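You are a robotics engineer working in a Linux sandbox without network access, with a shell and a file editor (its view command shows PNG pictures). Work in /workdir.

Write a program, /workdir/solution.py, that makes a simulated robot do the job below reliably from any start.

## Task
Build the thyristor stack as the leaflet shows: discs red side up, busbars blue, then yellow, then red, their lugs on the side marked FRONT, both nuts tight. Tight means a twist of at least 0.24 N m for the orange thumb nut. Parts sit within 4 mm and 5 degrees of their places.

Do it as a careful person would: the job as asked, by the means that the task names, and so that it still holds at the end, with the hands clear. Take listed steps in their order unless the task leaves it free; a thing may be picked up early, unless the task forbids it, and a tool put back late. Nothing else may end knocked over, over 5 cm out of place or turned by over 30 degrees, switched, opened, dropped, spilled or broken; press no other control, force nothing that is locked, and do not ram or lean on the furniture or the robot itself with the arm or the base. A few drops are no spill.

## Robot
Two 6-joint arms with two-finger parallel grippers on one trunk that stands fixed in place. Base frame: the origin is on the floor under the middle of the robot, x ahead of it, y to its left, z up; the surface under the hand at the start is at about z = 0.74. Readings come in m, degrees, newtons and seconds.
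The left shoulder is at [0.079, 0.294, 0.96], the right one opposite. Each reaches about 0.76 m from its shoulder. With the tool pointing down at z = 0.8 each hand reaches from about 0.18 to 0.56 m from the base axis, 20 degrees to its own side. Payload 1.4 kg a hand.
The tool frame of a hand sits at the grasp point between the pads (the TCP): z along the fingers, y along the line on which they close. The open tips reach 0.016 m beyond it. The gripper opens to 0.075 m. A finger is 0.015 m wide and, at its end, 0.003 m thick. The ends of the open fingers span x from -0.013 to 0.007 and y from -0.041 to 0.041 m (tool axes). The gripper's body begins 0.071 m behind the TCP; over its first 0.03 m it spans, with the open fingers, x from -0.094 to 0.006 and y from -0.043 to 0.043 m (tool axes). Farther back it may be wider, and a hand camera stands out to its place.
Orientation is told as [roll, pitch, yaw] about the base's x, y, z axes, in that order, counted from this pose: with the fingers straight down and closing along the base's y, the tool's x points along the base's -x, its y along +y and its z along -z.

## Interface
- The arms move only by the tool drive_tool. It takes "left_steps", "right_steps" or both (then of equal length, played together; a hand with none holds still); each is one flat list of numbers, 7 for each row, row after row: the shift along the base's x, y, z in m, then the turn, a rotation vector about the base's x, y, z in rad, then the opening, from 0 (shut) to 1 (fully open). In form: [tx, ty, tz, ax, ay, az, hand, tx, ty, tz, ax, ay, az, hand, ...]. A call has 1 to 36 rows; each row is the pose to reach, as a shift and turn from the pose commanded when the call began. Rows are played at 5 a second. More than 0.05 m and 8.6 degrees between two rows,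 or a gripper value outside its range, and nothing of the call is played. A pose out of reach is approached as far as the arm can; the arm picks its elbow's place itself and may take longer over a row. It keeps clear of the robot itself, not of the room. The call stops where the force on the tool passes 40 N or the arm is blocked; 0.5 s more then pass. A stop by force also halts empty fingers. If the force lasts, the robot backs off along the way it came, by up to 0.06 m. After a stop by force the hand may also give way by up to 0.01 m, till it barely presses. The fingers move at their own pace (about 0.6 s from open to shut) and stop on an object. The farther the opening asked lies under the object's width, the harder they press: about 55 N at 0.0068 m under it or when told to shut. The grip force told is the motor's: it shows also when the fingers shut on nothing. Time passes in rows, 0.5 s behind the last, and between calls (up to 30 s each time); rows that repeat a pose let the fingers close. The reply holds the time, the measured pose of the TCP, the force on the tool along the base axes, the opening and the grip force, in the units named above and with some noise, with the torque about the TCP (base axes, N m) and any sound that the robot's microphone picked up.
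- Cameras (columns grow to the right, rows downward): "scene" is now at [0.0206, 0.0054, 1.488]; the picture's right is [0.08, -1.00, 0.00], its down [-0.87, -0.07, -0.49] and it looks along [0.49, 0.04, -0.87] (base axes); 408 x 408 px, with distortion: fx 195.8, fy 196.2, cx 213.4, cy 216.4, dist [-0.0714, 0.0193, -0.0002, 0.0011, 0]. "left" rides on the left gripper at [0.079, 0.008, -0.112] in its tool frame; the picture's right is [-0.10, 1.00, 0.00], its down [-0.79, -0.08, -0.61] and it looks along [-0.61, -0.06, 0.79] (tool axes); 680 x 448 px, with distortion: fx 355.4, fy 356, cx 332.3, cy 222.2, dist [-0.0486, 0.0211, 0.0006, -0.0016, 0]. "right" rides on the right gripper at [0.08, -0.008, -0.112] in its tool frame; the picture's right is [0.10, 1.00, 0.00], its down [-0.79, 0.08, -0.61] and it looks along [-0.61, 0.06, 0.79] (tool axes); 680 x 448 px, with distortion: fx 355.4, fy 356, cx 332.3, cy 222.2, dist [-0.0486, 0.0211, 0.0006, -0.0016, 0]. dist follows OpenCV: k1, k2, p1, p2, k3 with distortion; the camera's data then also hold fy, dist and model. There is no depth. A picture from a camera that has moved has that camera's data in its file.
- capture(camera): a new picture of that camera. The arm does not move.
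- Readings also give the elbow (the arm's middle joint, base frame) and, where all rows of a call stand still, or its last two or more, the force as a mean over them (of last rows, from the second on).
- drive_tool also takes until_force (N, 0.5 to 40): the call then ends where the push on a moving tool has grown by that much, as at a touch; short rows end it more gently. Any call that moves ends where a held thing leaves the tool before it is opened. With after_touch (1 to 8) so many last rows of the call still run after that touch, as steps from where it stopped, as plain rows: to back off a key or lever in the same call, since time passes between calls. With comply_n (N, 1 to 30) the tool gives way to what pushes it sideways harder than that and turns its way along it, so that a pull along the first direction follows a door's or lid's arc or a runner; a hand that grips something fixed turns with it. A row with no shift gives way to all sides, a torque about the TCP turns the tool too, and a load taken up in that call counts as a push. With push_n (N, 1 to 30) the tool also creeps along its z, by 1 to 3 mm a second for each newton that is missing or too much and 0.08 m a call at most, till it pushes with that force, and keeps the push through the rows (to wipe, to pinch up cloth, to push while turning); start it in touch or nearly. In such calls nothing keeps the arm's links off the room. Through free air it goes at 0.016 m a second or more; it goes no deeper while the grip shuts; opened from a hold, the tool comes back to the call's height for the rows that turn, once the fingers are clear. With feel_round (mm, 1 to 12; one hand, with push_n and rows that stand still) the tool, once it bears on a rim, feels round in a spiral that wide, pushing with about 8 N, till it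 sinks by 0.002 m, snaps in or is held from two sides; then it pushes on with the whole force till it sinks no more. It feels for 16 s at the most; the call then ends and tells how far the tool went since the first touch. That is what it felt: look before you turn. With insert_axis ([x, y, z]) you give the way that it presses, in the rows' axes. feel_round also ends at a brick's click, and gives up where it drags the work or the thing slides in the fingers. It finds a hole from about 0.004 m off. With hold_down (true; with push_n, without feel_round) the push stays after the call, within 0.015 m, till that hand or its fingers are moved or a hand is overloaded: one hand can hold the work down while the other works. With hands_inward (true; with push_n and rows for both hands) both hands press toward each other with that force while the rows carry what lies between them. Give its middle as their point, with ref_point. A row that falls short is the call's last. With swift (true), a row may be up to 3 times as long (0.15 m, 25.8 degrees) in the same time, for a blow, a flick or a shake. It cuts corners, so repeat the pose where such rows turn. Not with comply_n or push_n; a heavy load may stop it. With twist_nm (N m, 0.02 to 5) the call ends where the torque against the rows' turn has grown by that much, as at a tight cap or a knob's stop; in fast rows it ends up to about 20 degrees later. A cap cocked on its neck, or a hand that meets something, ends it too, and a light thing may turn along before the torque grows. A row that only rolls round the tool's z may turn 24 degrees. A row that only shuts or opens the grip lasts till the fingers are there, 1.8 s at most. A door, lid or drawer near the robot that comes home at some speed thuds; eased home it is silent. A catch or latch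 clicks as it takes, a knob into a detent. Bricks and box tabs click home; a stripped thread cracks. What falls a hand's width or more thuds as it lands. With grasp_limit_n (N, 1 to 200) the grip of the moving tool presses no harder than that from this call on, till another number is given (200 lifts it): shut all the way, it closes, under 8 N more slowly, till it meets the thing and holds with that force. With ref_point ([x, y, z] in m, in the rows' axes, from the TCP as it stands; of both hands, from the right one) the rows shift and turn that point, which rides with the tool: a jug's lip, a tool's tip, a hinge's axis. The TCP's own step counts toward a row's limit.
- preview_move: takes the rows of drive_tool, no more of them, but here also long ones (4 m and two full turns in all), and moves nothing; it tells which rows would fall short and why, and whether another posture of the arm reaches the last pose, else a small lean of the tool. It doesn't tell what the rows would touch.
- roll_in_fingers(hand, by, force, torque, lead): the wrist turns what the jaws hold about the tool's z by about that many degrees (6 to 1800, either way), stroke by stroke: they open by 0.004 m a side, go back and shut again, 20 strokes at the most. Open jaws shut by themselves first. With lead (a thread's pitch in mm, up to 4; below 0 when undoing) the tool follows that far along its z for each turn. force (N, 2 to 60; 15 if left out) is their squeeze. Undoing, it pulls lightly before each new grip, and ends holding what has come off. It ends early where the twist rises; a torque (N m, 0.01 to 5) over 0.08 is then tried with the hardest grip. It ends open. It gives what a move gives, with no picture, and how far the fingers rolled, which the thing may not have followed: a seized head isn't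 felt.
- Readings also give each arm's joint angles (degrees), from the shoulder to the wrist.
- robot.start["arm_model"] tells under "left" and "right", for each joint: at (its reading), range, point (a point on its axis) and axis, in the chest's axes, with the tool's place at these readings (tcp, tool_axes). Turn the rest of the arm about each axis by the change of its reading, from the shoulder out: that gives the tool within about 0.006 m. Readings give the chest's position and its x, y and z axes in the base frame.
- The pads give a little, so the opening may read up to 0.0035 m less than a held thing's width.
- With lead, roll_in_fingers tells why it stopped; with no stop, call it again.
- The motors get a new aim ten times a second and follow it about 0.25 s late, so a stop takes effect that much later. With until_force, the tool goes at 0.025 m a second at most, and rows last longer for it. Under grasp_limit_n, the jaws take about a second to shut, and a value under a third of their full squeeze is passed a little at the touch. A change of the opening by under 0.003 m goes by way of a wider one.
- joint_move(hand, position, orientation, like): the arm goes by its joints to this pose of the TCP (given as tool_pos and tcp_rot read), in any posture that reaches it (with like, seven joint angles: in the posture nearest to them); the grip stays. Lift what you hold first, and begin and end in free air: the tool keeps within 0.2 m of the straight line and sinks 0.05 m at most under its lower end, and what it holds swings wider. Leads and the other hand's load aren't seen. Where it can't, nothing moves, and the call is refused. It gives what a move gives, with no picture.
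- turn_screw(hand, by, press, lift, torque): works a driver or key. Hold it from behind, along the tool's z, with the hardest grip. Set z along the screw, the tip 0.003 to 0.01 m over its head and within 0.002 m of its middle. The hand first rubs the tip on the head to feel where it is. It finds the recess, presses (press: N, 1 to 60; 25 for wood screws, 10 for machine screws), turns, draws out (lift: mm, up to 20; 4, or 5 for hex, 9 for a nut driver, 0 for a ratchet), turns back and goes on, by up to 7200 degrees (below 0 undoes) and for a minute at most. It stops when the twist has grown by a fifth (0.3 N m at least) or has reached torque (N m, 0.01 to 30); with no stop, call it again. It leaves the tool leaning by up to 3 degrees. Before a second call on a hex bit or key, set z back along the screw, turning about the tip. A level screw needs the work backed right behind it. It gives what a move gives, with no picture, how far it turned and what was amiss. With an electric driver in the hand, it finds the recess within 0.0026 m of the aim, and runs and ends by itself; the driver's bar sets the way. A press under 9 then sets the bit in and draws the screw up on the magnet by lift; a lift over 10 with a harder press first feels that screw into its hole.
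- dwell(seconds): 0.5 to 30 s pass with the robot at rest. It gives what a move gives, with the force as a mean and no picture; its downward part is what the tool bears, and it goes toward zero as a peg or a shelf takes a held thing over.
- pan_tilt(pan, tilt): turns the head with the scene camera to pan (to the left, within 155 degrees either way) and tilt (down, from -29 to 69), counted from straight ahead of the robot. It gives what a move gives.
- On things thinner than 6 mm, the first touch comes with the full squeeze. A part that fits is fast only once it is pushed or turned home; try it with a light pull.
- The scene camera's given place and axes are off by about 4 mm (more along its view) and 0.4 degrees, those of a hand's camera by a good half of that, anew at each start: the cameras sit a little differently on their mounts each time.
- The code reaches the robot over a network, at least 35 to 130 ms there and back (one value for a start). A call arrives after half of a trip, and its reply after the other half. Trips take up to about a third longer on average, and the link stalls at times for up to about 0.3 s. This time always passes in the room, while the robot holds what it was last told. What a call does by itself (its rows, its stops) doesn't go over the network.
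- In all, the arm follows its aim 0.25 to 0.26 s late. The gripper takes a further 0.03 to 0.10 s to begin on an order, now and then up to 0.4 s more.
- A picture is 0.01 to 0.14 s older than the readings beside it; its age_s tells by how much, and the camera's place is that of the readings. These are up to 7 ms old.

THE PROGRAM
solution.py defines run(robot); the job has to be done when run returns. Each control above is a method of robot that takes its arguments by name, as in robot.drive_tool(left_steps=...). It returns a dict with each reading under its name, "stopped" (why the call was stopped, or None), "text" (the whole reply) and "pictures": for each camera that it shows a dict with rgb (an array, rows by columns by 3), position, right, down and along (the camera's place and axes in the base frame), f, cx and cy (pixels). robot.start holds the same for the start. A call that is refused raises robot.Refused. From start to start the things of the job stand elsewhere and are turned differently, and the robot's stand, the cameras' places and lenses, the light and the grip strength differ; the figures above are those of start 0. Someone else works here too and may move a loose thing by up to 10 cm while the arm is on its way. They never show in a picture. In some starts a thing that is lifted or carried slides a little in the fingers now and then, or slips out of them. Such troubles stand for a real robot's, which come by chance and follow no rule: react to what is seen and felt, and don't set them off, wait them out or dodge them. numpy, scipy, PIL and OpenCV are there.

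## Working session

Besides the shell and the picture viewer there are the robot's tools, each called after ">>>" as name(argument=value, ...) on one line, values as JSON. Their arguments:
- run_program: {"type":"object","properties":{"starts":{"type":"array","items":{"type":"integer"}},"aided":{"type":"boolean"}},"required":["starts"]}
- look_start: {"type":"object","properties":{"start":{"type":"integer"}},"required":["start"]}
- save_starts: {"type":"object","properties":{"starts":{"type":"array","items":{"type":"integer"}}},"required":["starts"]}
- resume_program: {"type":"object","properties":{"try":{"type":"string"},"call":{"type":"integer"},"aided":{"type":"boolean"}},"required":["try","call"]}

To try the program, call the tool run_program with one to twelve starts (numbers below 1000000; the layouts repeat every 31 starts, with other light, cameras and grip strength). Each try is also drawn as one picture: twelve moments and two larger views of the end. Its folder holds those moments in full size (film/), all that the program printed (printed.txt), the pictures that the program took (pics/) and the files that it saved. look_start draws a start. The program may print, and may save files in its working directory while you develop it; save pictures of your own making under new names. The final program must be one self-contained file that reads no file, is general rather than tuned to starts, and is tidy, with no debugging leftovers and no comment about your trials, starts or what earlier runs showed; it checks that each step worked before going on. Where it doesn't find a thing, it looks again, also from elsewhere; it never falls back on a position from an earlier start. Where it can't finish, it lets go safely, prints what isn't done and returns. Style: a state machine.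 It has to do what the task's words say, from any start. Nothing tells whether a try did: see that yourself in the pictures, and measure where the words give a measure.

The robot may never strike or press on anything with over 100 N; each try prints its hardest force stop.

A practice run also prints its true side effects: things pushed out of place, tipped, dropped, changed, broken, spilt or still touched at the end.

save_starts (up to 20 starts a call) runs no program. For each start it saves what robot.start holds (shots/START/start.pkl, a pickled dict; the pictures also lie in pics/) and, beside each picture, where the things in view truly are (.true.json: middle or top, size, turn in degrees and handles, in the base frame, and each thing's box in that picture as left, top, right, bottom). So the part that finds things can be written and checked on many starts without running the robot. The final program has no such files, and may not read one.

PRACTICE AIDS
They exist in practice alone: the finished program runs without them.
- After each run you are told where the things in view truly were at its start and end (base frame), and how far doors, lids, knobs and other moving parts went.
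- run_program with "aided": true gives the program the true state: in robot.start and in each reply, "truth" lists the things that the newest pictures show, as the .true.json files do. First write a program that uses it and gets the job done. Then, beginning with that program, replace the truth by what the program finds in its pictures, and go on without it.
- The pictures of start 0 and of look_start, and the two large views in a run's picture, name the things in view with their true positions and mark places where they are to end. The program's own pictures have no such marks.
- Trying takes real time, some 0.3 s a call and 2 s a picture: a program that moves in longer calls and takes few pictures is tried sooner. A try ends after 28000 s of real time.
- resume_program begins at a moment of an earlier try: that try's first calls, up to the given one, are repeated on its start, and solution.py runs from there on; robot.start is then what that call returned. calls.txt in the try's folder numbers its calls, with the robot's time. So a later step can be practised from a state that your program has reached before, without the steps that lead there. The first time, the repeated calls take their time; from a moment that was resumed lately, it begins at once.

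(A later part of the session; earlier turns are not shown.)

```bash
cd /workdir; sed -n 1,330p src/m_job.py
```

```text
# ---------------------------------------------------------------- the job

NUT = 'thumb nut'
LEAFLET = ['insulator', 'blue busbar', 'cooling block', 'disc', 'yellow busbar', 'cooling block', 'disc',
           'red busbar', 'cooling block', 'insulator', 'clamp bar', NUT, NUT]
APPROACH, PRESS = 12 * MM, 4.0
PITCH, LEAD_IN, NEAR_BAR = 1.25 * MM, 5.5 * MM, 0.6 * MM
LIGHT_GRIP, FIRM_GRIP, FULL_GRIP = 10, 35, 200
SNUG, TIGHT = 0.22, 0.42
MOST_FAILURES, MOST_DETOURS, MOST_STROKES = 12, 16, 45


class Job:
    """A state machine: each state does one step, checks it, and names the next state."""

    def __init__(self, robot):
        self.robot, self.belief = robot, Belief()
        self.shapes = {shape.name: shape for shape in (
            foot_shape(), disc_shape(), block_shape(), insulator_shape(), bar_shape(), nut_shape(),
            busbar_shape('blue', -22), busbar_shape('yellow', 0), busbar_shape('red', 22), rest_shape())}
        self.arms = left, right = [Arm(robot, self.belief, side) for side in ('left', 'right')]
        left.partner, right.partner = right, left
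        stock = [shape for name, shape in self.shapes.items() for _ in range(LEAFLET.count(name) or 1)]
        self.room = Room(self.belief, stock, np.array([arm.hand.place[:3, 3] for arm in self.arms]))
        self.eyes, self.planner = Eyes(self.belief, self.room), Planner(self.room, self.arms)
        self.foot, self.stack, self.to_turn, self.move = self.room.things[0], [], [], None
        self.views = self.detours = self.failures = self.strokes = 0
        for arm in self.arms:
            self.eyes.calibrate(arm, arm.picture)

    # ------------------------------------------------------------ helpers

    def travel(self, arm, goal, opening=None):
        """Bring an arm to a pose through free air, slowly where it is tight."""
        opening = arm.opening if arm.held else arm.asked if opening is None else opening
        tight = self.planner.gaps(arm, goal[None], opening)[0] < CLEAR
        entry = self.planner.way_out(arm, goal, opening) if tight else goal
        if length(arm.aimed(), entry) > 0.02 or abs(opening - arm.opening) > 3 * MM:
            arm.follow(self.planner.route(arm, entry, opening), 0.6 if arm.held else 1.0,
                       opening=None if arm.held else opening)
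        if tight:
            arm.settle(entry, 3 * MM, tries=2)
            arm.follow([goal], 0.3)

    def make_way(self, arm, work):
        """Send the other arm home if it stands near the poses that this one will work in."""
        busy = balls(arm.hand.frames(arm.hand.joints(np.array(work))[0]))
        if apart(arm.partner.balls(), busy)[0] < 2 * FAR:
            self.travel(arm.partner, arm.partner.home, 0.0)

    def watch(self, arm, points, work):
        """Let the other hand's camera look at some points while this arm works in some poses."""
        pose = self.planner.viewpoint(arm.partner, points, self.room.others(self.move.thing), work)
        self.travel(arm.partner, arm.partner.home if pose is None else pose, 0.0)

    def inspect(self, arm, points, **how):
        """Send the other arm home, and bring this one's camera to where it sees some points, if it can get there."""
        self.travel(arm.partner, arm.partner.home, 0.0)
        pose = self.planner.viewpoint(arm, points, self.room.others(), **how)
        if pose is not None:
            self.travel(arm, pose, 0.0)

    def seat(self):
        """The frame that the next part is laid by, its place in that frame, and the height it comes down from."""
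        foot, shape = self.foot, self.shapes[LEAFLET[len(self.stack) - 1]]
        if shape.name == NUT:
            taken = self.stack[-1].shape.name == NUT
            return foot, shift(-np.sign(self.stack[-1].T[0, 3]) * ROD_X if taken else -ROD_X, 0, ROD_TOP), 7 * MM
        if not shape.symmetry:
            return self.stack[-1], shift(z=self.stack[-1].shape.height), 7 * MM
        height = sum(thing.shape.height for thing in self.stack)
        return foot, shift(z=height), ROD_TOP + 4 * MM - height

    def hold(self, move):
        """The thing now rides with the hand; it may slide, and swing about the line between the pads."""
        arm, G = move.arm, move.grip
        swing = np.r_[np.cross(carry(G, PAD)[0], G[:3, 1]), G[:3, 1]] * 3 * DEG
        slack = adjoint(G) * [2 * MM, 0.5 * MM, 2 * MM, 0.8 * DEG, 0, 0.8 * DEG]
        self.belief.put(move.thing, inv(G), np.c_[slack, swing], arm.hand)
        move.thing.slack = 3 * np.c_[slack, swing]
        arm.held, arm.hand.load, arm.gripped = move.thing, move.thing.shape.weight, arm.opening
        arm.load_point = carry(inv(G), move.thing.shape.middle[None])

    def raise_clear(self, arm):
        """Lift the held thing over its neighbours, or off the rods."""
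        thing = arm.held
        holes = carry(inv(self.foot.world()) @ thing.world(), HOLES * (thing.shape.symmetry > 0))
        if thing.shape.name != NUT and norm((holes[:, None] - HOLES)[..., :2]).min() < 12 * MM:
            height = ROD_TOP + 15 * MM - holes[:, 2].min()
        else:
            height = np.clip(TABLE + 0.3 - thing.world()[2, 3], 0, HOVER + 10 * MM)
        poses = shift(z=np.linspace(0, max(height, 0), 9)) @ arm.aimed()
        reached = np.logical_and.accumulate(arm.hand.joints(poses, DEG, 8 * DEG)[1]).sum()
        arm.follow([poses[max(reached - 1, 0)]], 0.25, force=thing.shape.weight * EZ)

    def release(self, arm, T, sigma, parent=None):
        """The held thing now lies at T."""
        thing, arm.held, arm.hand.load = arm.held, None, 0.0
        thing.slack = None
        self.belief.put(thing, T, thing.free(sigma), parent)

    def let_go(self, arm, T, sigma, parent=None):
        """Hand the weight over, open the fingers a little and draw back."""
        opening = opened(self.move.width, TO_LEAVE if self.move.hold else TO_TAKE)
        self.release(arm, T, sigma, parent)
        arm.play(np.tile(arm.aim, (3, 1)), force=0 * EZ)
        arm.fingers(opening, grasp_limit_n=FULL_GRIP)
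        arm.follow([self.planner.way_out(arm, arm.aimed(), opening)], 0.3)

    def withdraw(self, arm):
        """Let go of whatever is between the fingers, and back out of a tight place."""
        opening = opened(arm.opening, TO_LEAVE) if arm.asked < arm.opening - 2 * MM else arm.asked
        arm.play(np.tile(arm.aim, (4, 1)), opening, force=0 * EZ, grasp_limit_n=FULL_GRIP)
        if self.planner.gaps(arm, arm.aimed()[None], opening)[0] < FAR:
            arm.follow([self.planner.way_out(arm, arm.aimed(), opening)], 0.3)

    def wiggle(self, arm, place, radius):
        """Let the held thing rub round a place, so that it finds its way in."""
        k = np.arange(1, 25)
        size = radius * np.sin(np.pi * k / 24).clip(0) ** 0.7
        twist = turn(2, 0.6 * size / ROD_X * np.sin(0.55 * k) * (arm.held.shape.symmetry > 0))
        poses = place @ shift(size * np.cos(0.9 * k), size * np.sin(0.9 * k)) @ twist @ inv(arm.held.T)
        arm.play(arm.hand.joints(poses)[0])

    # ------------------------------------------------------------ states: finding things

    def head_pictures(self):
        yield self.robot.capture(camera='scene')['pictures']['scene']
        for pan in (0, 30, -30):
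            self.robot.pan_tilt(pan=pan, tilt=58)
            yield self.robot.capture(camera='scene')['pictures']['scene']

    def survey(self):
        """Measure the bench with the head camera, and again when the arms are out of its way."""
        eyes = self.eyes
        if not eyes.find_mat(self.robot.start['pictures']['scene']) and not any(map(eyes.find_mat, self.head_pictures())):
            raise Trouble('the bench is not seen')
        for arm in self.arms:
            homes = shift(0.26, arm.sign * np.arange(0.36, 0.15, -0.04), 1.02) @ tool_axes(0.0, 10 * DEG)
            gaps = self.room.from_walls(balls(arm.hand.frames(arm.hand.joints(homes)[0]))) - BALL_RADII
            arm.home = homes[np.minimum(gaps.min(1), 40 * MM).argmax()]
            self.travel(arm, arm.home, 0.0)
        for data in self.head_pictures():
            if eyes.find_mat(data) and eyes.find_leaflet(data):
                break
        self.room.search_anew()
        return self.search

    def search(self):
        """Look at one more part of the bench, till all is found or all is seen. At first each hand looks twice."""
        room, lost, owed = self.room, self.room.lost(), self.room.looks_owed()
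        if not (lost and owed.any()) and (self.stack or self.views >= 4):
            self.views = 0
            return self.choose if self.stack else self.read_foot
        last = lost[0].middle() if lost and self.stack else room.patches.mean(0) * [1, 0, 1]
        arm = sorted(self.arms, key=lambda arm: -np.sign(last[1]) * arm.sign)[self.views // 2 % 2]
        distances = norm(room.patches[:, None] - room.patches)
        cost = norm(room.patches[:, :2] - last[:2]) + 0.5 * norm(room.patches - arm.hand.place[:3, 3])
        best = (cost - 0.03 * np.sqrt((distances < 0.07) @ owed ** 2) + (owed == 0)).argmin()
        self.views += 1
        room.visits += distances[best] < 0.09
        self.inspect(arm, room.patches[distances[best] < (0.09 if self.stack else 0.16)][::3] + 0.025 * EZ,
                     above=0.22 if self.foot.lost() else 0.06, facing=EZ + 0.4 * around(7)[3 * self.views % 7])
        self.eyes.look_round(arm)
        return self.search

    def examine(self):
        """A thing that was found lying askew must look right to both hands' cameras."""
        thing = next(thing for thing in self.room.others() if thing.in_doubt)
        thing.in_doubt, sightings = False, 0
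        for arm in sorted(self.arms, key=lambda arm: length(arm.aimed(), arm.home)):
            if not thing.lost():
                self.inspect(arm, carry(thing.world(), thing.shape.spots[:, :3] + thing.shape.spots[:, 3:6] * MM),
                             facing=EZ + 0.4 * arm.sign * EY)
                sightings += thing in self.eyes.look(arm)
        self.detours += thing.in_doubt
        if sightings < 1 + (self.failures < 3):
            self.room.lose(thing)
            raise Trouble(f'the {thing.shape.name} is not seen clearly')
        return self.choose

    def read_foot(self):
        """The front of the foot is its lettered side: the near one, unless that is blank."""
        foot = self.foot
        if foot.lost():
            raise Trouble('the foot is not found')
        face = np.stack(grid(spaced(-56, 56, 1), [-38], spaced(5, 11, 1)), 1) * MM
        arm = min(self.arms, key=lambda arm: (inv(foot.T) @ arm.hand.place)[1, 3])
        self.inspect(arm, carry(foot.T, face[::29]), above=0.05, facing=-foot.T[:3, 1])
        lettered = self.eyes.lettered(arm, carry(foot.T, face)) if foot in self.eyes.look(arm) else None
        if lettered is None:
            raise Trouble('the side of the foot is not seen')
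        if not lettered:
            self.belief.put(foot, foot.T @ turn(2, np.pi), spread(2, 0.2, 0.15, 2))
        self.stack.append(foot)
        return self.choose

    # ------------------------------------------------------------ states: stacking

    def leaves(self, part, things):
        """The ways to hold a part at its seat, among some things."""
        base, place, lift = self.seat()
        seat, shape = base.world() @ place, part.shape
        if shape.name == NUT:
            return self.planner.wrenches(part, seat)
        return self.planner.holds(part, seat, TO_LEAVE, lift + APPROACH, things, not shape.symmetry)

    def plan(self, part):
        """The next move of a part toward its seat."""
        return self.planner.transfer(part, self.leaves(part, self.room.others(part)), 2 + 3 * self.detours)

    def dislodge(self, thing):
        """A move for a thing that none of its usual grips reaches."""
        return self.planner.haul(thing) or self.planner.right(thing) or self.planner.shove(thing)

    def make_room(self, part):
        """Think loose things away, the nearest first, till the part can be moved; then clear that way."""
        room, planner = self.room, self.planner
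        centre = part.middle() if self.leaves(part, room.others(part)) else self.foot.middle()
        loose = [thing for thing in room.others(part, *self.stack) if thing.shape.grips]
        loose.sort(key=lambda thing: norm(thing.middle() - centre) - thing.shape.radius)
        for count in (1, 3, len(loose)):
            room.thought_away = loose[:count]
            move = self.plan(part) or not planner.takes(part) and self.dislodge(part)
            room.thought_away = []
            if move:
                points = swept(move)
                gaps = {thing: thing.shape.field(carry(inv(thing.world()), points)).min() for thing in loose[:count]}
                for thing in sorted(gaps, key=gaps.get)[:3]:
                    clearing = gaps[thing] < 30 * MM and (planner.put_away(thing, points) or self.dislodge(thing))
                    if clearing:
                        return clearing

    def best_move(self, parts):
        """Move a part toward its seat; failing that, bring one within reach, clear a way for one, or push one."""
        planner, stuck = self.planner, [part for part in parts if not self.planner.takes(part)]
        return (cheapest(self.plan(part) for part in parts if part not in stuck)
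                or cheapest(planner.haul(part) or planner.right(part) for part in stuck)
                or cheapest(planner.shove(part) for part in stuck if part.askew())
                or cheapest(map(self.make_room, parts))
                or cheapest(planner.right(part) or planner.shove(part) for part in parts if part.parent is None))

    def choose(self):
        """Plan the next move of the part that the leaflet asks for; one that lies askew comes first."""
        if not self.stack or self.room.lost() and self.room.looks_owed().any():
            return self.search
        if self.foot.lost():
            raise Trouble('the foot is not found')
        if any(thing.in_doubt for thing in self.room.others()) and self.detours < MOST_DETOURS:
            return self.examine
        if self.to_turn:
            return self.reach_nut
        if len(self.stack) > len(LEAFLET):
            return self.finish
        name = LEAFLET[len(self.stack) - 1]
        parts = [thing for thing in self.room.others(*self.stack) if thing.shape.name == name]
        if not parts:
            raise Trouble(f'the {name} is not found')
        self.eyes.moved = False
        self.move = self.best_move([part for part in parts if part.askew()])
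        if self.move is None and not any(part.parent for part in parts):
            self.move = self.best_move([part for part in parts if not part.askew()])
        if self.move is None or self.detours > MOST_DETOURS:
            raise Trouble(f'no way was found to bring the {name} to the stack')
        return self.haul if isinstance(self.move, Haul) else self.fetch

    def as_planned(self, arm, thing, tool):
        """Look from over a thing: it must be seen, and nothing may have been moved since the plan was made."""
        seen = thing in self.eyes.look(arm)
        if not seen and thing.parent is None and not thing.lost():
            self.room.lose(thing)
            raise Trouble(f'the {thing.shape.name} is not seen')
        return not thing.lost() and not self.eyes.moved and length(arm.aimed(), tool(HOVER)) < 1.2

    def haul(self):
        """Move a thing along the bench with the shut fingertips: hooked into one of its holes, or pushing its side."""
        _, thing, arm, twin, start, way, hooked = self.move
        press = PRESS * hooked

        def tool(height):
            return shift(z=height) @ thing.world() @ twin @ start

        self.make_way(arm, [tool(0), shift(*way) @ tool(0.1)])
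        self.travel(arm, tool(HOVER), 0.0)
        if not self.as_planned(arm, thing, tool):
            return self.choose
        arm.settle(tool(12 * MM if hooked else HOVER), 2 * MM, tries=3)
        self.eyes.look(arm)
        arm.settle(tool(7 * MM), 1.2 * MM)
        arm.load_point, down = PAD, tool(0)
        arm.follow([down], 0.15)
        arm.exert(-press * EZ)
        before = carry(arm.hand.world(), PAD)[0]
        arm.follow([shift(*way) @ down], 0.15, force=0.6 * (press + thing.shape.weight) * way / norm(way) - press * EZ)
        arm.aim = arm.hand.q
        arm.exert(0 * EZ)
        gone = (carry(arm.hand.world(), PAD)[0] - before) * [1, 1, 0]
        place = trailed(thing.world() @ twin, gone) @ inv(twin) if hooked else shift(*gone + 8 * MM * way / norm(way)) @ thing.world()
        self.belief.put(thing, place, thing.free(spread(8, 0.3, 0.3, 15)))
        arm.follow([self.planner.way_out(arm, arm.aimed(), 0.0)], 0.3)
        if not hooked:
            self.room.lose(thing)
        self.eyes.look(arm)
        self.detours += 1
        return self.choose

    def fetch(self):
        move = self.move
        arm, thing = move.arm, move.thing

        def tool(height):
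            return raised(thing.world() @ move.grip, height)

        self.make_way(arm, [tool(0), tool(0.1), move.goal @ move.grip, shift(z=0.1) @ move.goal @ move.grip])
        self.travel(arm, tool(HOVER), opened(move.width, TO_TAKE if thing.parent is None else TO_LEAVE))
        if not self.as_planned(arm, thing, tool):
            return self.choose
        surprise = length(arm.aimed(), tool(HOVER))
        arm.settle(tool(HOVER - 10 * MM), 2 * MM, tries=3)
        if surprise > 0.07:
            self.eyes.look(arm)
        arm.follow([tool(1.5 * MM)], 0.25)
        arm.settle(tool(0), 1.5 * MM, tries=3)
        arm.fingers(0.0)
        if not -5 * MM < arm.opening - move.width < 2.5 * MM:
            raise Trouble(f'the fingers missed the {thing.shape.name}')
        self.hold(move)
        self.raise_clear(arm)
        self.eyes.look(arm)
        return self.bring if move.final else self.set_aside
```

```bash
cd /workdir; sed -n 331,640p src/m_job.py; cat src/z_run.py
```

```text
    def set_aside(self):
        """Put the held thing down on the bench, to be taken with another grip. If tilted, it falls flat by itself."""
        move = self.move
        arm, thing = move.arm, move.thing
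        tool, lowest = move.goal @ move.grip, carry(move.goal, thing.shape.corners)[:, 2].min()
        droop = max(lowest - carry(tool @ thing.T, thing.shape.corners)[:, 2].min(), 0)
        self.make_way(arm, [tool, shift(z=0.1) @ tool])
        self.travel(arm, shift(z=HOVER + droop) @ tool)
        arm.settle(shift(z=12 * MM + droop) @ tool, 3 * MM, tries=2)
        arm.follow([shift(z=-2 * MM) @ tool], 0.15)
        self.let_go(arm, move.goal, spread(3, 0.3, 0.3, 3))
        if move.hold is None:
            self.room.lose(thing)
        self.eyes.look(arm)
        self.detours += 1
        return self.choose

    def bring(self):
        """Carry the held part over its seat, with the other hand's camera watching."""
        move, (base, place, lift) = self.move, self.seat()
        arm, thing = move.arm, move.thing
        self.place = inv(base.world()) @ move.goal
        self.place[:2, 3] = place[:2, 3]
        if thing.shape.symmetry:
            self.place = place @ turn(2, np.pi * round(yaw_of(self.place) / np.pi))
        places = shift(z=np.array([lift, 0, lift / 2, lift + 0.04])) @ base.world() @ self.place
        points = np.vstack([*carry(places[[0, 0, 1]], thing.shape.clumps[::3, 0]),
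                            carry(places[0], HOLES - 0.02 * EZ)])
        work = places @ inv(thing.T)
        work = np.concatenate([work, [arm.aimed(), self.planner.way_out(arm, work[1], arm.opening)]])
        if thing.shape.name == NUT:
            turns = self.planner.stroke(arm, thing, places[1], move.grip)[0]
            work = np.concatenate([work, places[1] @ turns @ move.grip])
        self.watch(arm, points, work)
        self.travel(arm, shift(z=APPROACH) @ work[0])
        return self.thread if thing.shape.name == NUT else self.lower

    def over_seat(self, height):
        return shift(z=height) @ self.seat()[0].world() @ self.place

    def marks(self):
        return HOLES if self.move.thing.shape.symmetry else HOLES * 0.3

    def short_of(self, height):
        """How far the held part hangs above a height over its seat."""
        return (carry(self.move.thing.world(), self.marks()) - carry(self.over_seat(height), self.marks()))[:, 2].max()

    def line_up(self):
        lift, arm, thing = self.seat()[2], self.move.arm, self.move.thing
        for height, tolerance in ((lift + 5 * MM, 2 * MM), (lift, 0.8 * MM)):
            seen = self.eyes.look(arm.partner) + self.eyes.look(arm)
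            if not set(seen) & set(self.stack) or length(thing.world(), self.over_seat(height)) > 2:
                raise Trouble('the stack is not seen under the part')
            arm.settle(self.over_seat(height) @ inv(thing.T), tolerance, carry(thing.T, self.marks()))

    def sink(self, height, allowed, pace):
        """Let the held part down to a height over its seat, working it in where it catches."""
        arm, thing = self.move.arm, self.move.thing
        arm.follow([self.over_seat(height) @ inv(thing.T)], pace)
        for radius in (2 * MM, 4 * MM):
            if self.short_of(height) > allowed:
                self.wiggle(arm, self.over_seat(height), radius)
        if self.short_of(height) > allowed:
            self.eyes.look(arm.partner)
            self.eyes.look(arm)
            if self.short_of(height) > allowed:
                raise Trouble(f'the {thing.shape.name} does not go down')

    def lower(self):
        """Line the part up with its seat, let it down, and let go."""
        lift = self.seat()[2]
        self.line_up()
        for height, pace in ((lift - 12 * MM, 0.12), (lift - 45 * MM, 0.2)):
            if height > 5 * MM:
                self.sink(height, 4 * MM, pace)
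        self.sink(-2.5 * MM, 4 * MM, 0.2 if lift > 20 * MM else 0.12)
        if not self.move.thing.shape.symmetry:
            self.wiggle(self.move.arm, self.over_seat(-2.5 * MM), 2.5 * MM)
        self.let_go(self.move.arm, self.seated(), spread(1.5, 1.5, 2, 2), self.foot)
        self.belief.loosen(self.foot, spread(0.5, 0, 0, 0.5))
        return self.check

    def seated(self):
        base, level, _ = self.seat()
        return inv(self.foot.world()) @ base.world() @ level @ turn(2, yaw_of(self.place))

    def sits(self, thing):
        off = inv(self.seated()) @ thing.T
        return norm(off[:2, 3]) < 3.5 * MM and abs(off[2, 3]) < 2 * MM and off[2, 2] > np.cos(3.5 * DEG)

    def check(self):
        """See that the part sits in its place; in doubt, look again from nearer. If not, it is taken up again."""
        arm, thing = self.move.arm, self.move.thing
        if thing in self.eyes.look(arm) + self.eyes.look(arm.partner) and self.sits(thing):
            return self.done_with(thing)
        self.belief.put(thing, self.seated(), thing.free(spread(2, 1.5, 3, 3)), self.foot)
        seen, matches, thing.slack = [], [0], thing.free(PUSH)
        for viewer in (arm, arm.partner):
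            self.inspect(viewer, carry(thing.world(), thing.shape.spots[:, :3] + thing.shape.spots[:, 3:6] * MM),
                         facing=EZ - self.foot.T[:3, 1])
            seen += self.eyes.look(viewer)
            matches += np.equal(*self.eyes.colours(viewer, thing)).tolist()
        thing.slack = None
        if thing not in seen and np.mean(matches) < 0.3:
            self.room.lose(thing)
            raise Trouble(f'the {thing.shape.name} is not on the stack')
        if not self.sits(thing):
            raise Trouble(f'the {thing.shape.name} does not sit in its place')
        return self.done_with(thing)

    def done_with(self, thing):
        self.stack.append(thing)
        self.detours = self.failures = self.strokes = self.planner.whim = 0
        return self.choose

    # ------------------------------------------------------------ states: the nuts

    def thread(self):
        """Slip the held nut over the end of its rod, and give it a first turn."""
        (foot, place, _), arm, nut = self.seat(), self.move.arm, self.move.thing
        self.line_up()
        self.sink(-LEAD_IN - 2 * MM, 5 * MM, 0.1)
        arm.exert(-0.7 * EZ)
        start = self.over_seat(-LEAD_IN)
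        turns = self.planner.stroke(arm, nut, start, self.move.grip)[0]
        arm.play(arm.hand.joints(start @ turns @ inv(nut.T))[0], grasp_limit_n=LIGHT_GRIP)
        self.let_go(arm, shift(z=-LEAD_IN) @ place, spread(0.3, 1, 0.3, 0), foot)
        if nut not in self.eyes.look(arm) + self.eyes.look(arm.partner):
            self.inspect(arm, carry(nut.world(), nut.shape.clumps[:, 0]))
            if nut not in self.eyes.look(arm) and np.equal(*self.eyes.colours(arm, nut)).sum() < 3:
                self.room.lose(nut)
                raise Trouble('the nut is not on its rod')
        self.to_turn.append(nut)
        return self.done_with(nut)

    def rod_place(self, nut):
        return self.foot.world() @ shift(np.sign(nut.T[0, 3]) * ROD_X, 0, nut.T[2, 3])

    def on_nut(self, turns):
        return self.rod_place(self.move.thing) @ turns @ self.move.grip

    def bar(self):
        return self.stack[LEAFLET.index('clamp bar') + 1]

    def over_bar(self, nut):
        """How far a nut stands over the clamp bar, were that level."""
        return nut.T[2, 3] - self.bar().T[2, 3] - self.bar().shape.height

    def reach_nut(self):
        """Put the open fingers round a nut on its rod, with the other hand's camera watching."""
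        nut = self.to_turn[0]
        holds = self.planner.wrenches(nut, self.rod_place(nut))
        if not holds:
            raise Trouble('no hand can turn the nut')
        arm, (grip, width, cost) = holds[0].arm, nut.shape.grips[holds[0].grip]
        self.move = Move(cost, nut, arm, grip, width, nut.world(), True, holds[0])
        self.turns = self.planner.stroke(arm, nut, self.rod_place(nut), grip)[0]
        work = self.on_nut(self.turns[::-1])
        points = np.vstack([carry(thing.world(), thing.shape.clumps[:, 0]) for thing in (nut, nut, self.bar())])
        self.watch(arm, points, np.concatenate([work[[-1]], work, [arm.aimed(), shift(z=0.05) @ work[-1]]]))
        self.travel(arm, shift(z=HOVER) @ work[-1], opened(width, TO_TAKE))
        nut.slack, self.strokes = nut.free(spread(0.5, 3, 2, 0)), 0
        self.eyes.look(arm.partner)
        self.eyes.look(arm)
        arm.follow([self.on_nut(self.turns[0])], 0.2)
        arm.load_point = PAD
        return self.run_down if self.over_bar(nut) > NEAR_BAR or len(self.stack) <= len(LEAFLET) else self.tighten

    def twist(self, turns, grip, torque, press=0.0):
        """Take hold of the nut, turn it, let go and go back. Tells how far it turned if it came to a stop."""
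        arm, nut, opening = self.move.arm, self.move.thing, opened(self.move.width, 11 * MM)
        self.strokes += 1
        if self.strokes > MOST_STROKES:
            raise Trouble('the nut does not come tight')
        arm.settle(self.on_nut(turns[0]), 2 * MM, tries=2)
        arm.fingers(0.0, grasp_limit_n=grip)
        if not -5 * MM < arm.opening - self.move.width < 2.5 * MM:
            raise Trouble('the fingers missed the nut')
        start = arm.hand.world()
        stop = arm.play(arm.hand.joints(self.on_nut(turns[1:]))[0], force=-press * EZ, twist_nm=torque)
        turned = -step_between(start, arm.hand.world())[5]
        nut.T[2, 3] -= min(PITCH * turned / (2 * np.pi), self.over_bar(nut) + NEAR_BAR)
        self.belief.loosen(self.foot, spread(0.2, 0, 0, 0.2))
        if press:
            arm.exert(0 * EZ)
        arm.fingers(opening, grasp_limit_n=FULL_GRIP)
        back = self.turns[0] @ turn(2, np.linspace(-turned, 0, int(abs(turned) / NOTCH) + 2))
        arm.play(arm.hand.joints(self.on_nut(back))[0])
        return turned if stop else None

    def run_down(self):
        """Quick strokes with a light grip. The first nut must stop short of the clamp bar, or it would tip it."""
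        nut, alone = self.move.thing, len(self.stack) <= len(LEAFLET)
        for _ in range(3):
            if alone and self.over_bar(nut) < NEAR_BAR:
                return self.leave_nut
            press = 1.0 if nut.T[2, 3] > ROD_TOP - LEAD_IN - MM else 0.0
            if self.twist(self.turns, LIGHT_GRIP, SNUG, press) is not None:
                return self.leave_nut if alone else self.tighten
        self.eyes.look(self.move.arm.partner)
        return self.tighten if self.over_bar(nut) < -NEAR_BAR / 2 and not alone else self.run_down

    def tighten(self):
        """Turn slowly with a firm grip up to the torque; a second go must find the nut tight already."""
        slowly = self.turns[0] @ turn(2, -np.arange(37) * 0.8 * DEG)
        for _ in range(3):
            turned = self.twist(slowly, FIRM_GRIP, TIGHT)
            if turned is None:
                break
            if turned < 6 * DEG:
                return self.leave_nut
        return self.run_down

    def leave_nut(self):
        """Draw back, and see that the nut is down. If it had to be tightened, the other one is tried again."""
        arm, nut = self.move.arm, self.move.thing
        arm.follow([self.planner.way_out(arm, arm.aimed(), arm.opening)], 0.3)
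        self.belief.loosen(nut, spread(0, 1, 0, 0))
        self.eyes.look(arm)
        self.eyes.look(arm.partner)
        nut.slack = None
        if self.over_bar(nut) > 3 * NEAR_BAR:
            raise Trouble('the nut is not down on the clamp bar')
        self.to_turn = [other for other in self.stack[-2:]
                        if other.shape is nut.shape and other is not nut and self.strokes > 1]
        return self.choose

    # ------------------------------------------------------------ states: troubles and the end

    def react(self, trouble):
        print(f'Trouble: {trouble}.')
        self.failures += 1
        self.planner.whim = min(self.failures, 3)
        return self.recover if self.failures <= MOST_FAILURES else self.give_up

    def recover(self):
        """Back out of a step that went wrong. A part in the hand gets another go, or is put down to be taken anew."""
        if not len(self.room.patches):
            return self.survey
        for arm in self.arms:
            if arm.dropped():
                return self.after_drop
            if arm.held:
                self.raise_clear(arm)
                self.eyes.look(arm)
                if self.failures > 1:
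                    self.travel(arm.partner, arm.partner.home, 0.0)
                if self.move.final and self.failures % 3 and not self.foot.lost():
                    return self.bring
                self.move = self.planner.put_back(self.move) or self.move
                return self.bring if self.move.final else self.set_aside
        for arm in self.arms:
            self.withdraw(arm)
        for thing in self.room.things:
            thing.slack = None
        for arm in sorted(self.arms, key=lambda arm: length(arm.aimed(), arm.home)):
            self.travel(arm, arm.home, 0.0)
        if self.room.lost():
            self.room.search_anew()
        return self.choose

    def after_drop(self):
        """A part has slipped out. Over its seat it may have fallen into place; otherwise it must be sought."""
        arm, thing = self.move.arm, self.move.thing
        over_seat = self.move.final and norm((thing.world() - self.move.goal)[:2, 3]) < 12 * MM
        if over_seat and thing.shape.name != NUT:
            self.release(arm, self.seated(), spread(3, 2, 4, 3), self.foot)
            self.withdraw(arm)
            return self.check
        self.release(arm, thing.world(), np.zeros(6))
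        self.room.lose(thing)
        self.withdraw(arm)
        return self.choose

    def give_up(self):
        """Put down what is held, draw back, and tell what is left undone."""
        for arm in [arm for arm in self.arms if arm.home is not None]:
            with suppress(Trouble):
                if arm.held and not arm.dropped():
                    self.raise_clear(arm)
                    self.move = self.planner.put_back(self.move) or self.move._replace(final=True)
                    if not self.move.final:
                        self.set_aside()
            with suppress(Trouble):
                if arm.held and not arm.dropped():
                    poses = shift(z=-np.arange(60) * 5 * MM) @ arm.aimed()
                    arm.follow([poses[np.argmin(self.planner.gaps(arm, poses) > 2 * MM)]], 0.2)
            with suppress(Trouble):
                arm.held = None
                self.withdraw(arm)
                self.travel(arm, arm.home)
        missing = LEAFLET[max(len(self.stack) - 1, 0):]
        print(f'Not done. Not on the stack: {", ".join(missing) or "nothing"}. '
              f'Nuts not tight: {missing.count(NUT) + len(self.to_turn)}.')

    def finish(self):
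        for arm in self.arms:
            self.travel(arm, arm.home)
        print('The stack is built, and both nuts are tight.')
def run(robot):
    job = Job(robot)
    state = job.survey
    while state:
        try:
            state = state()
        except Trouble as trouble:
            state = job.react(trouble)
```

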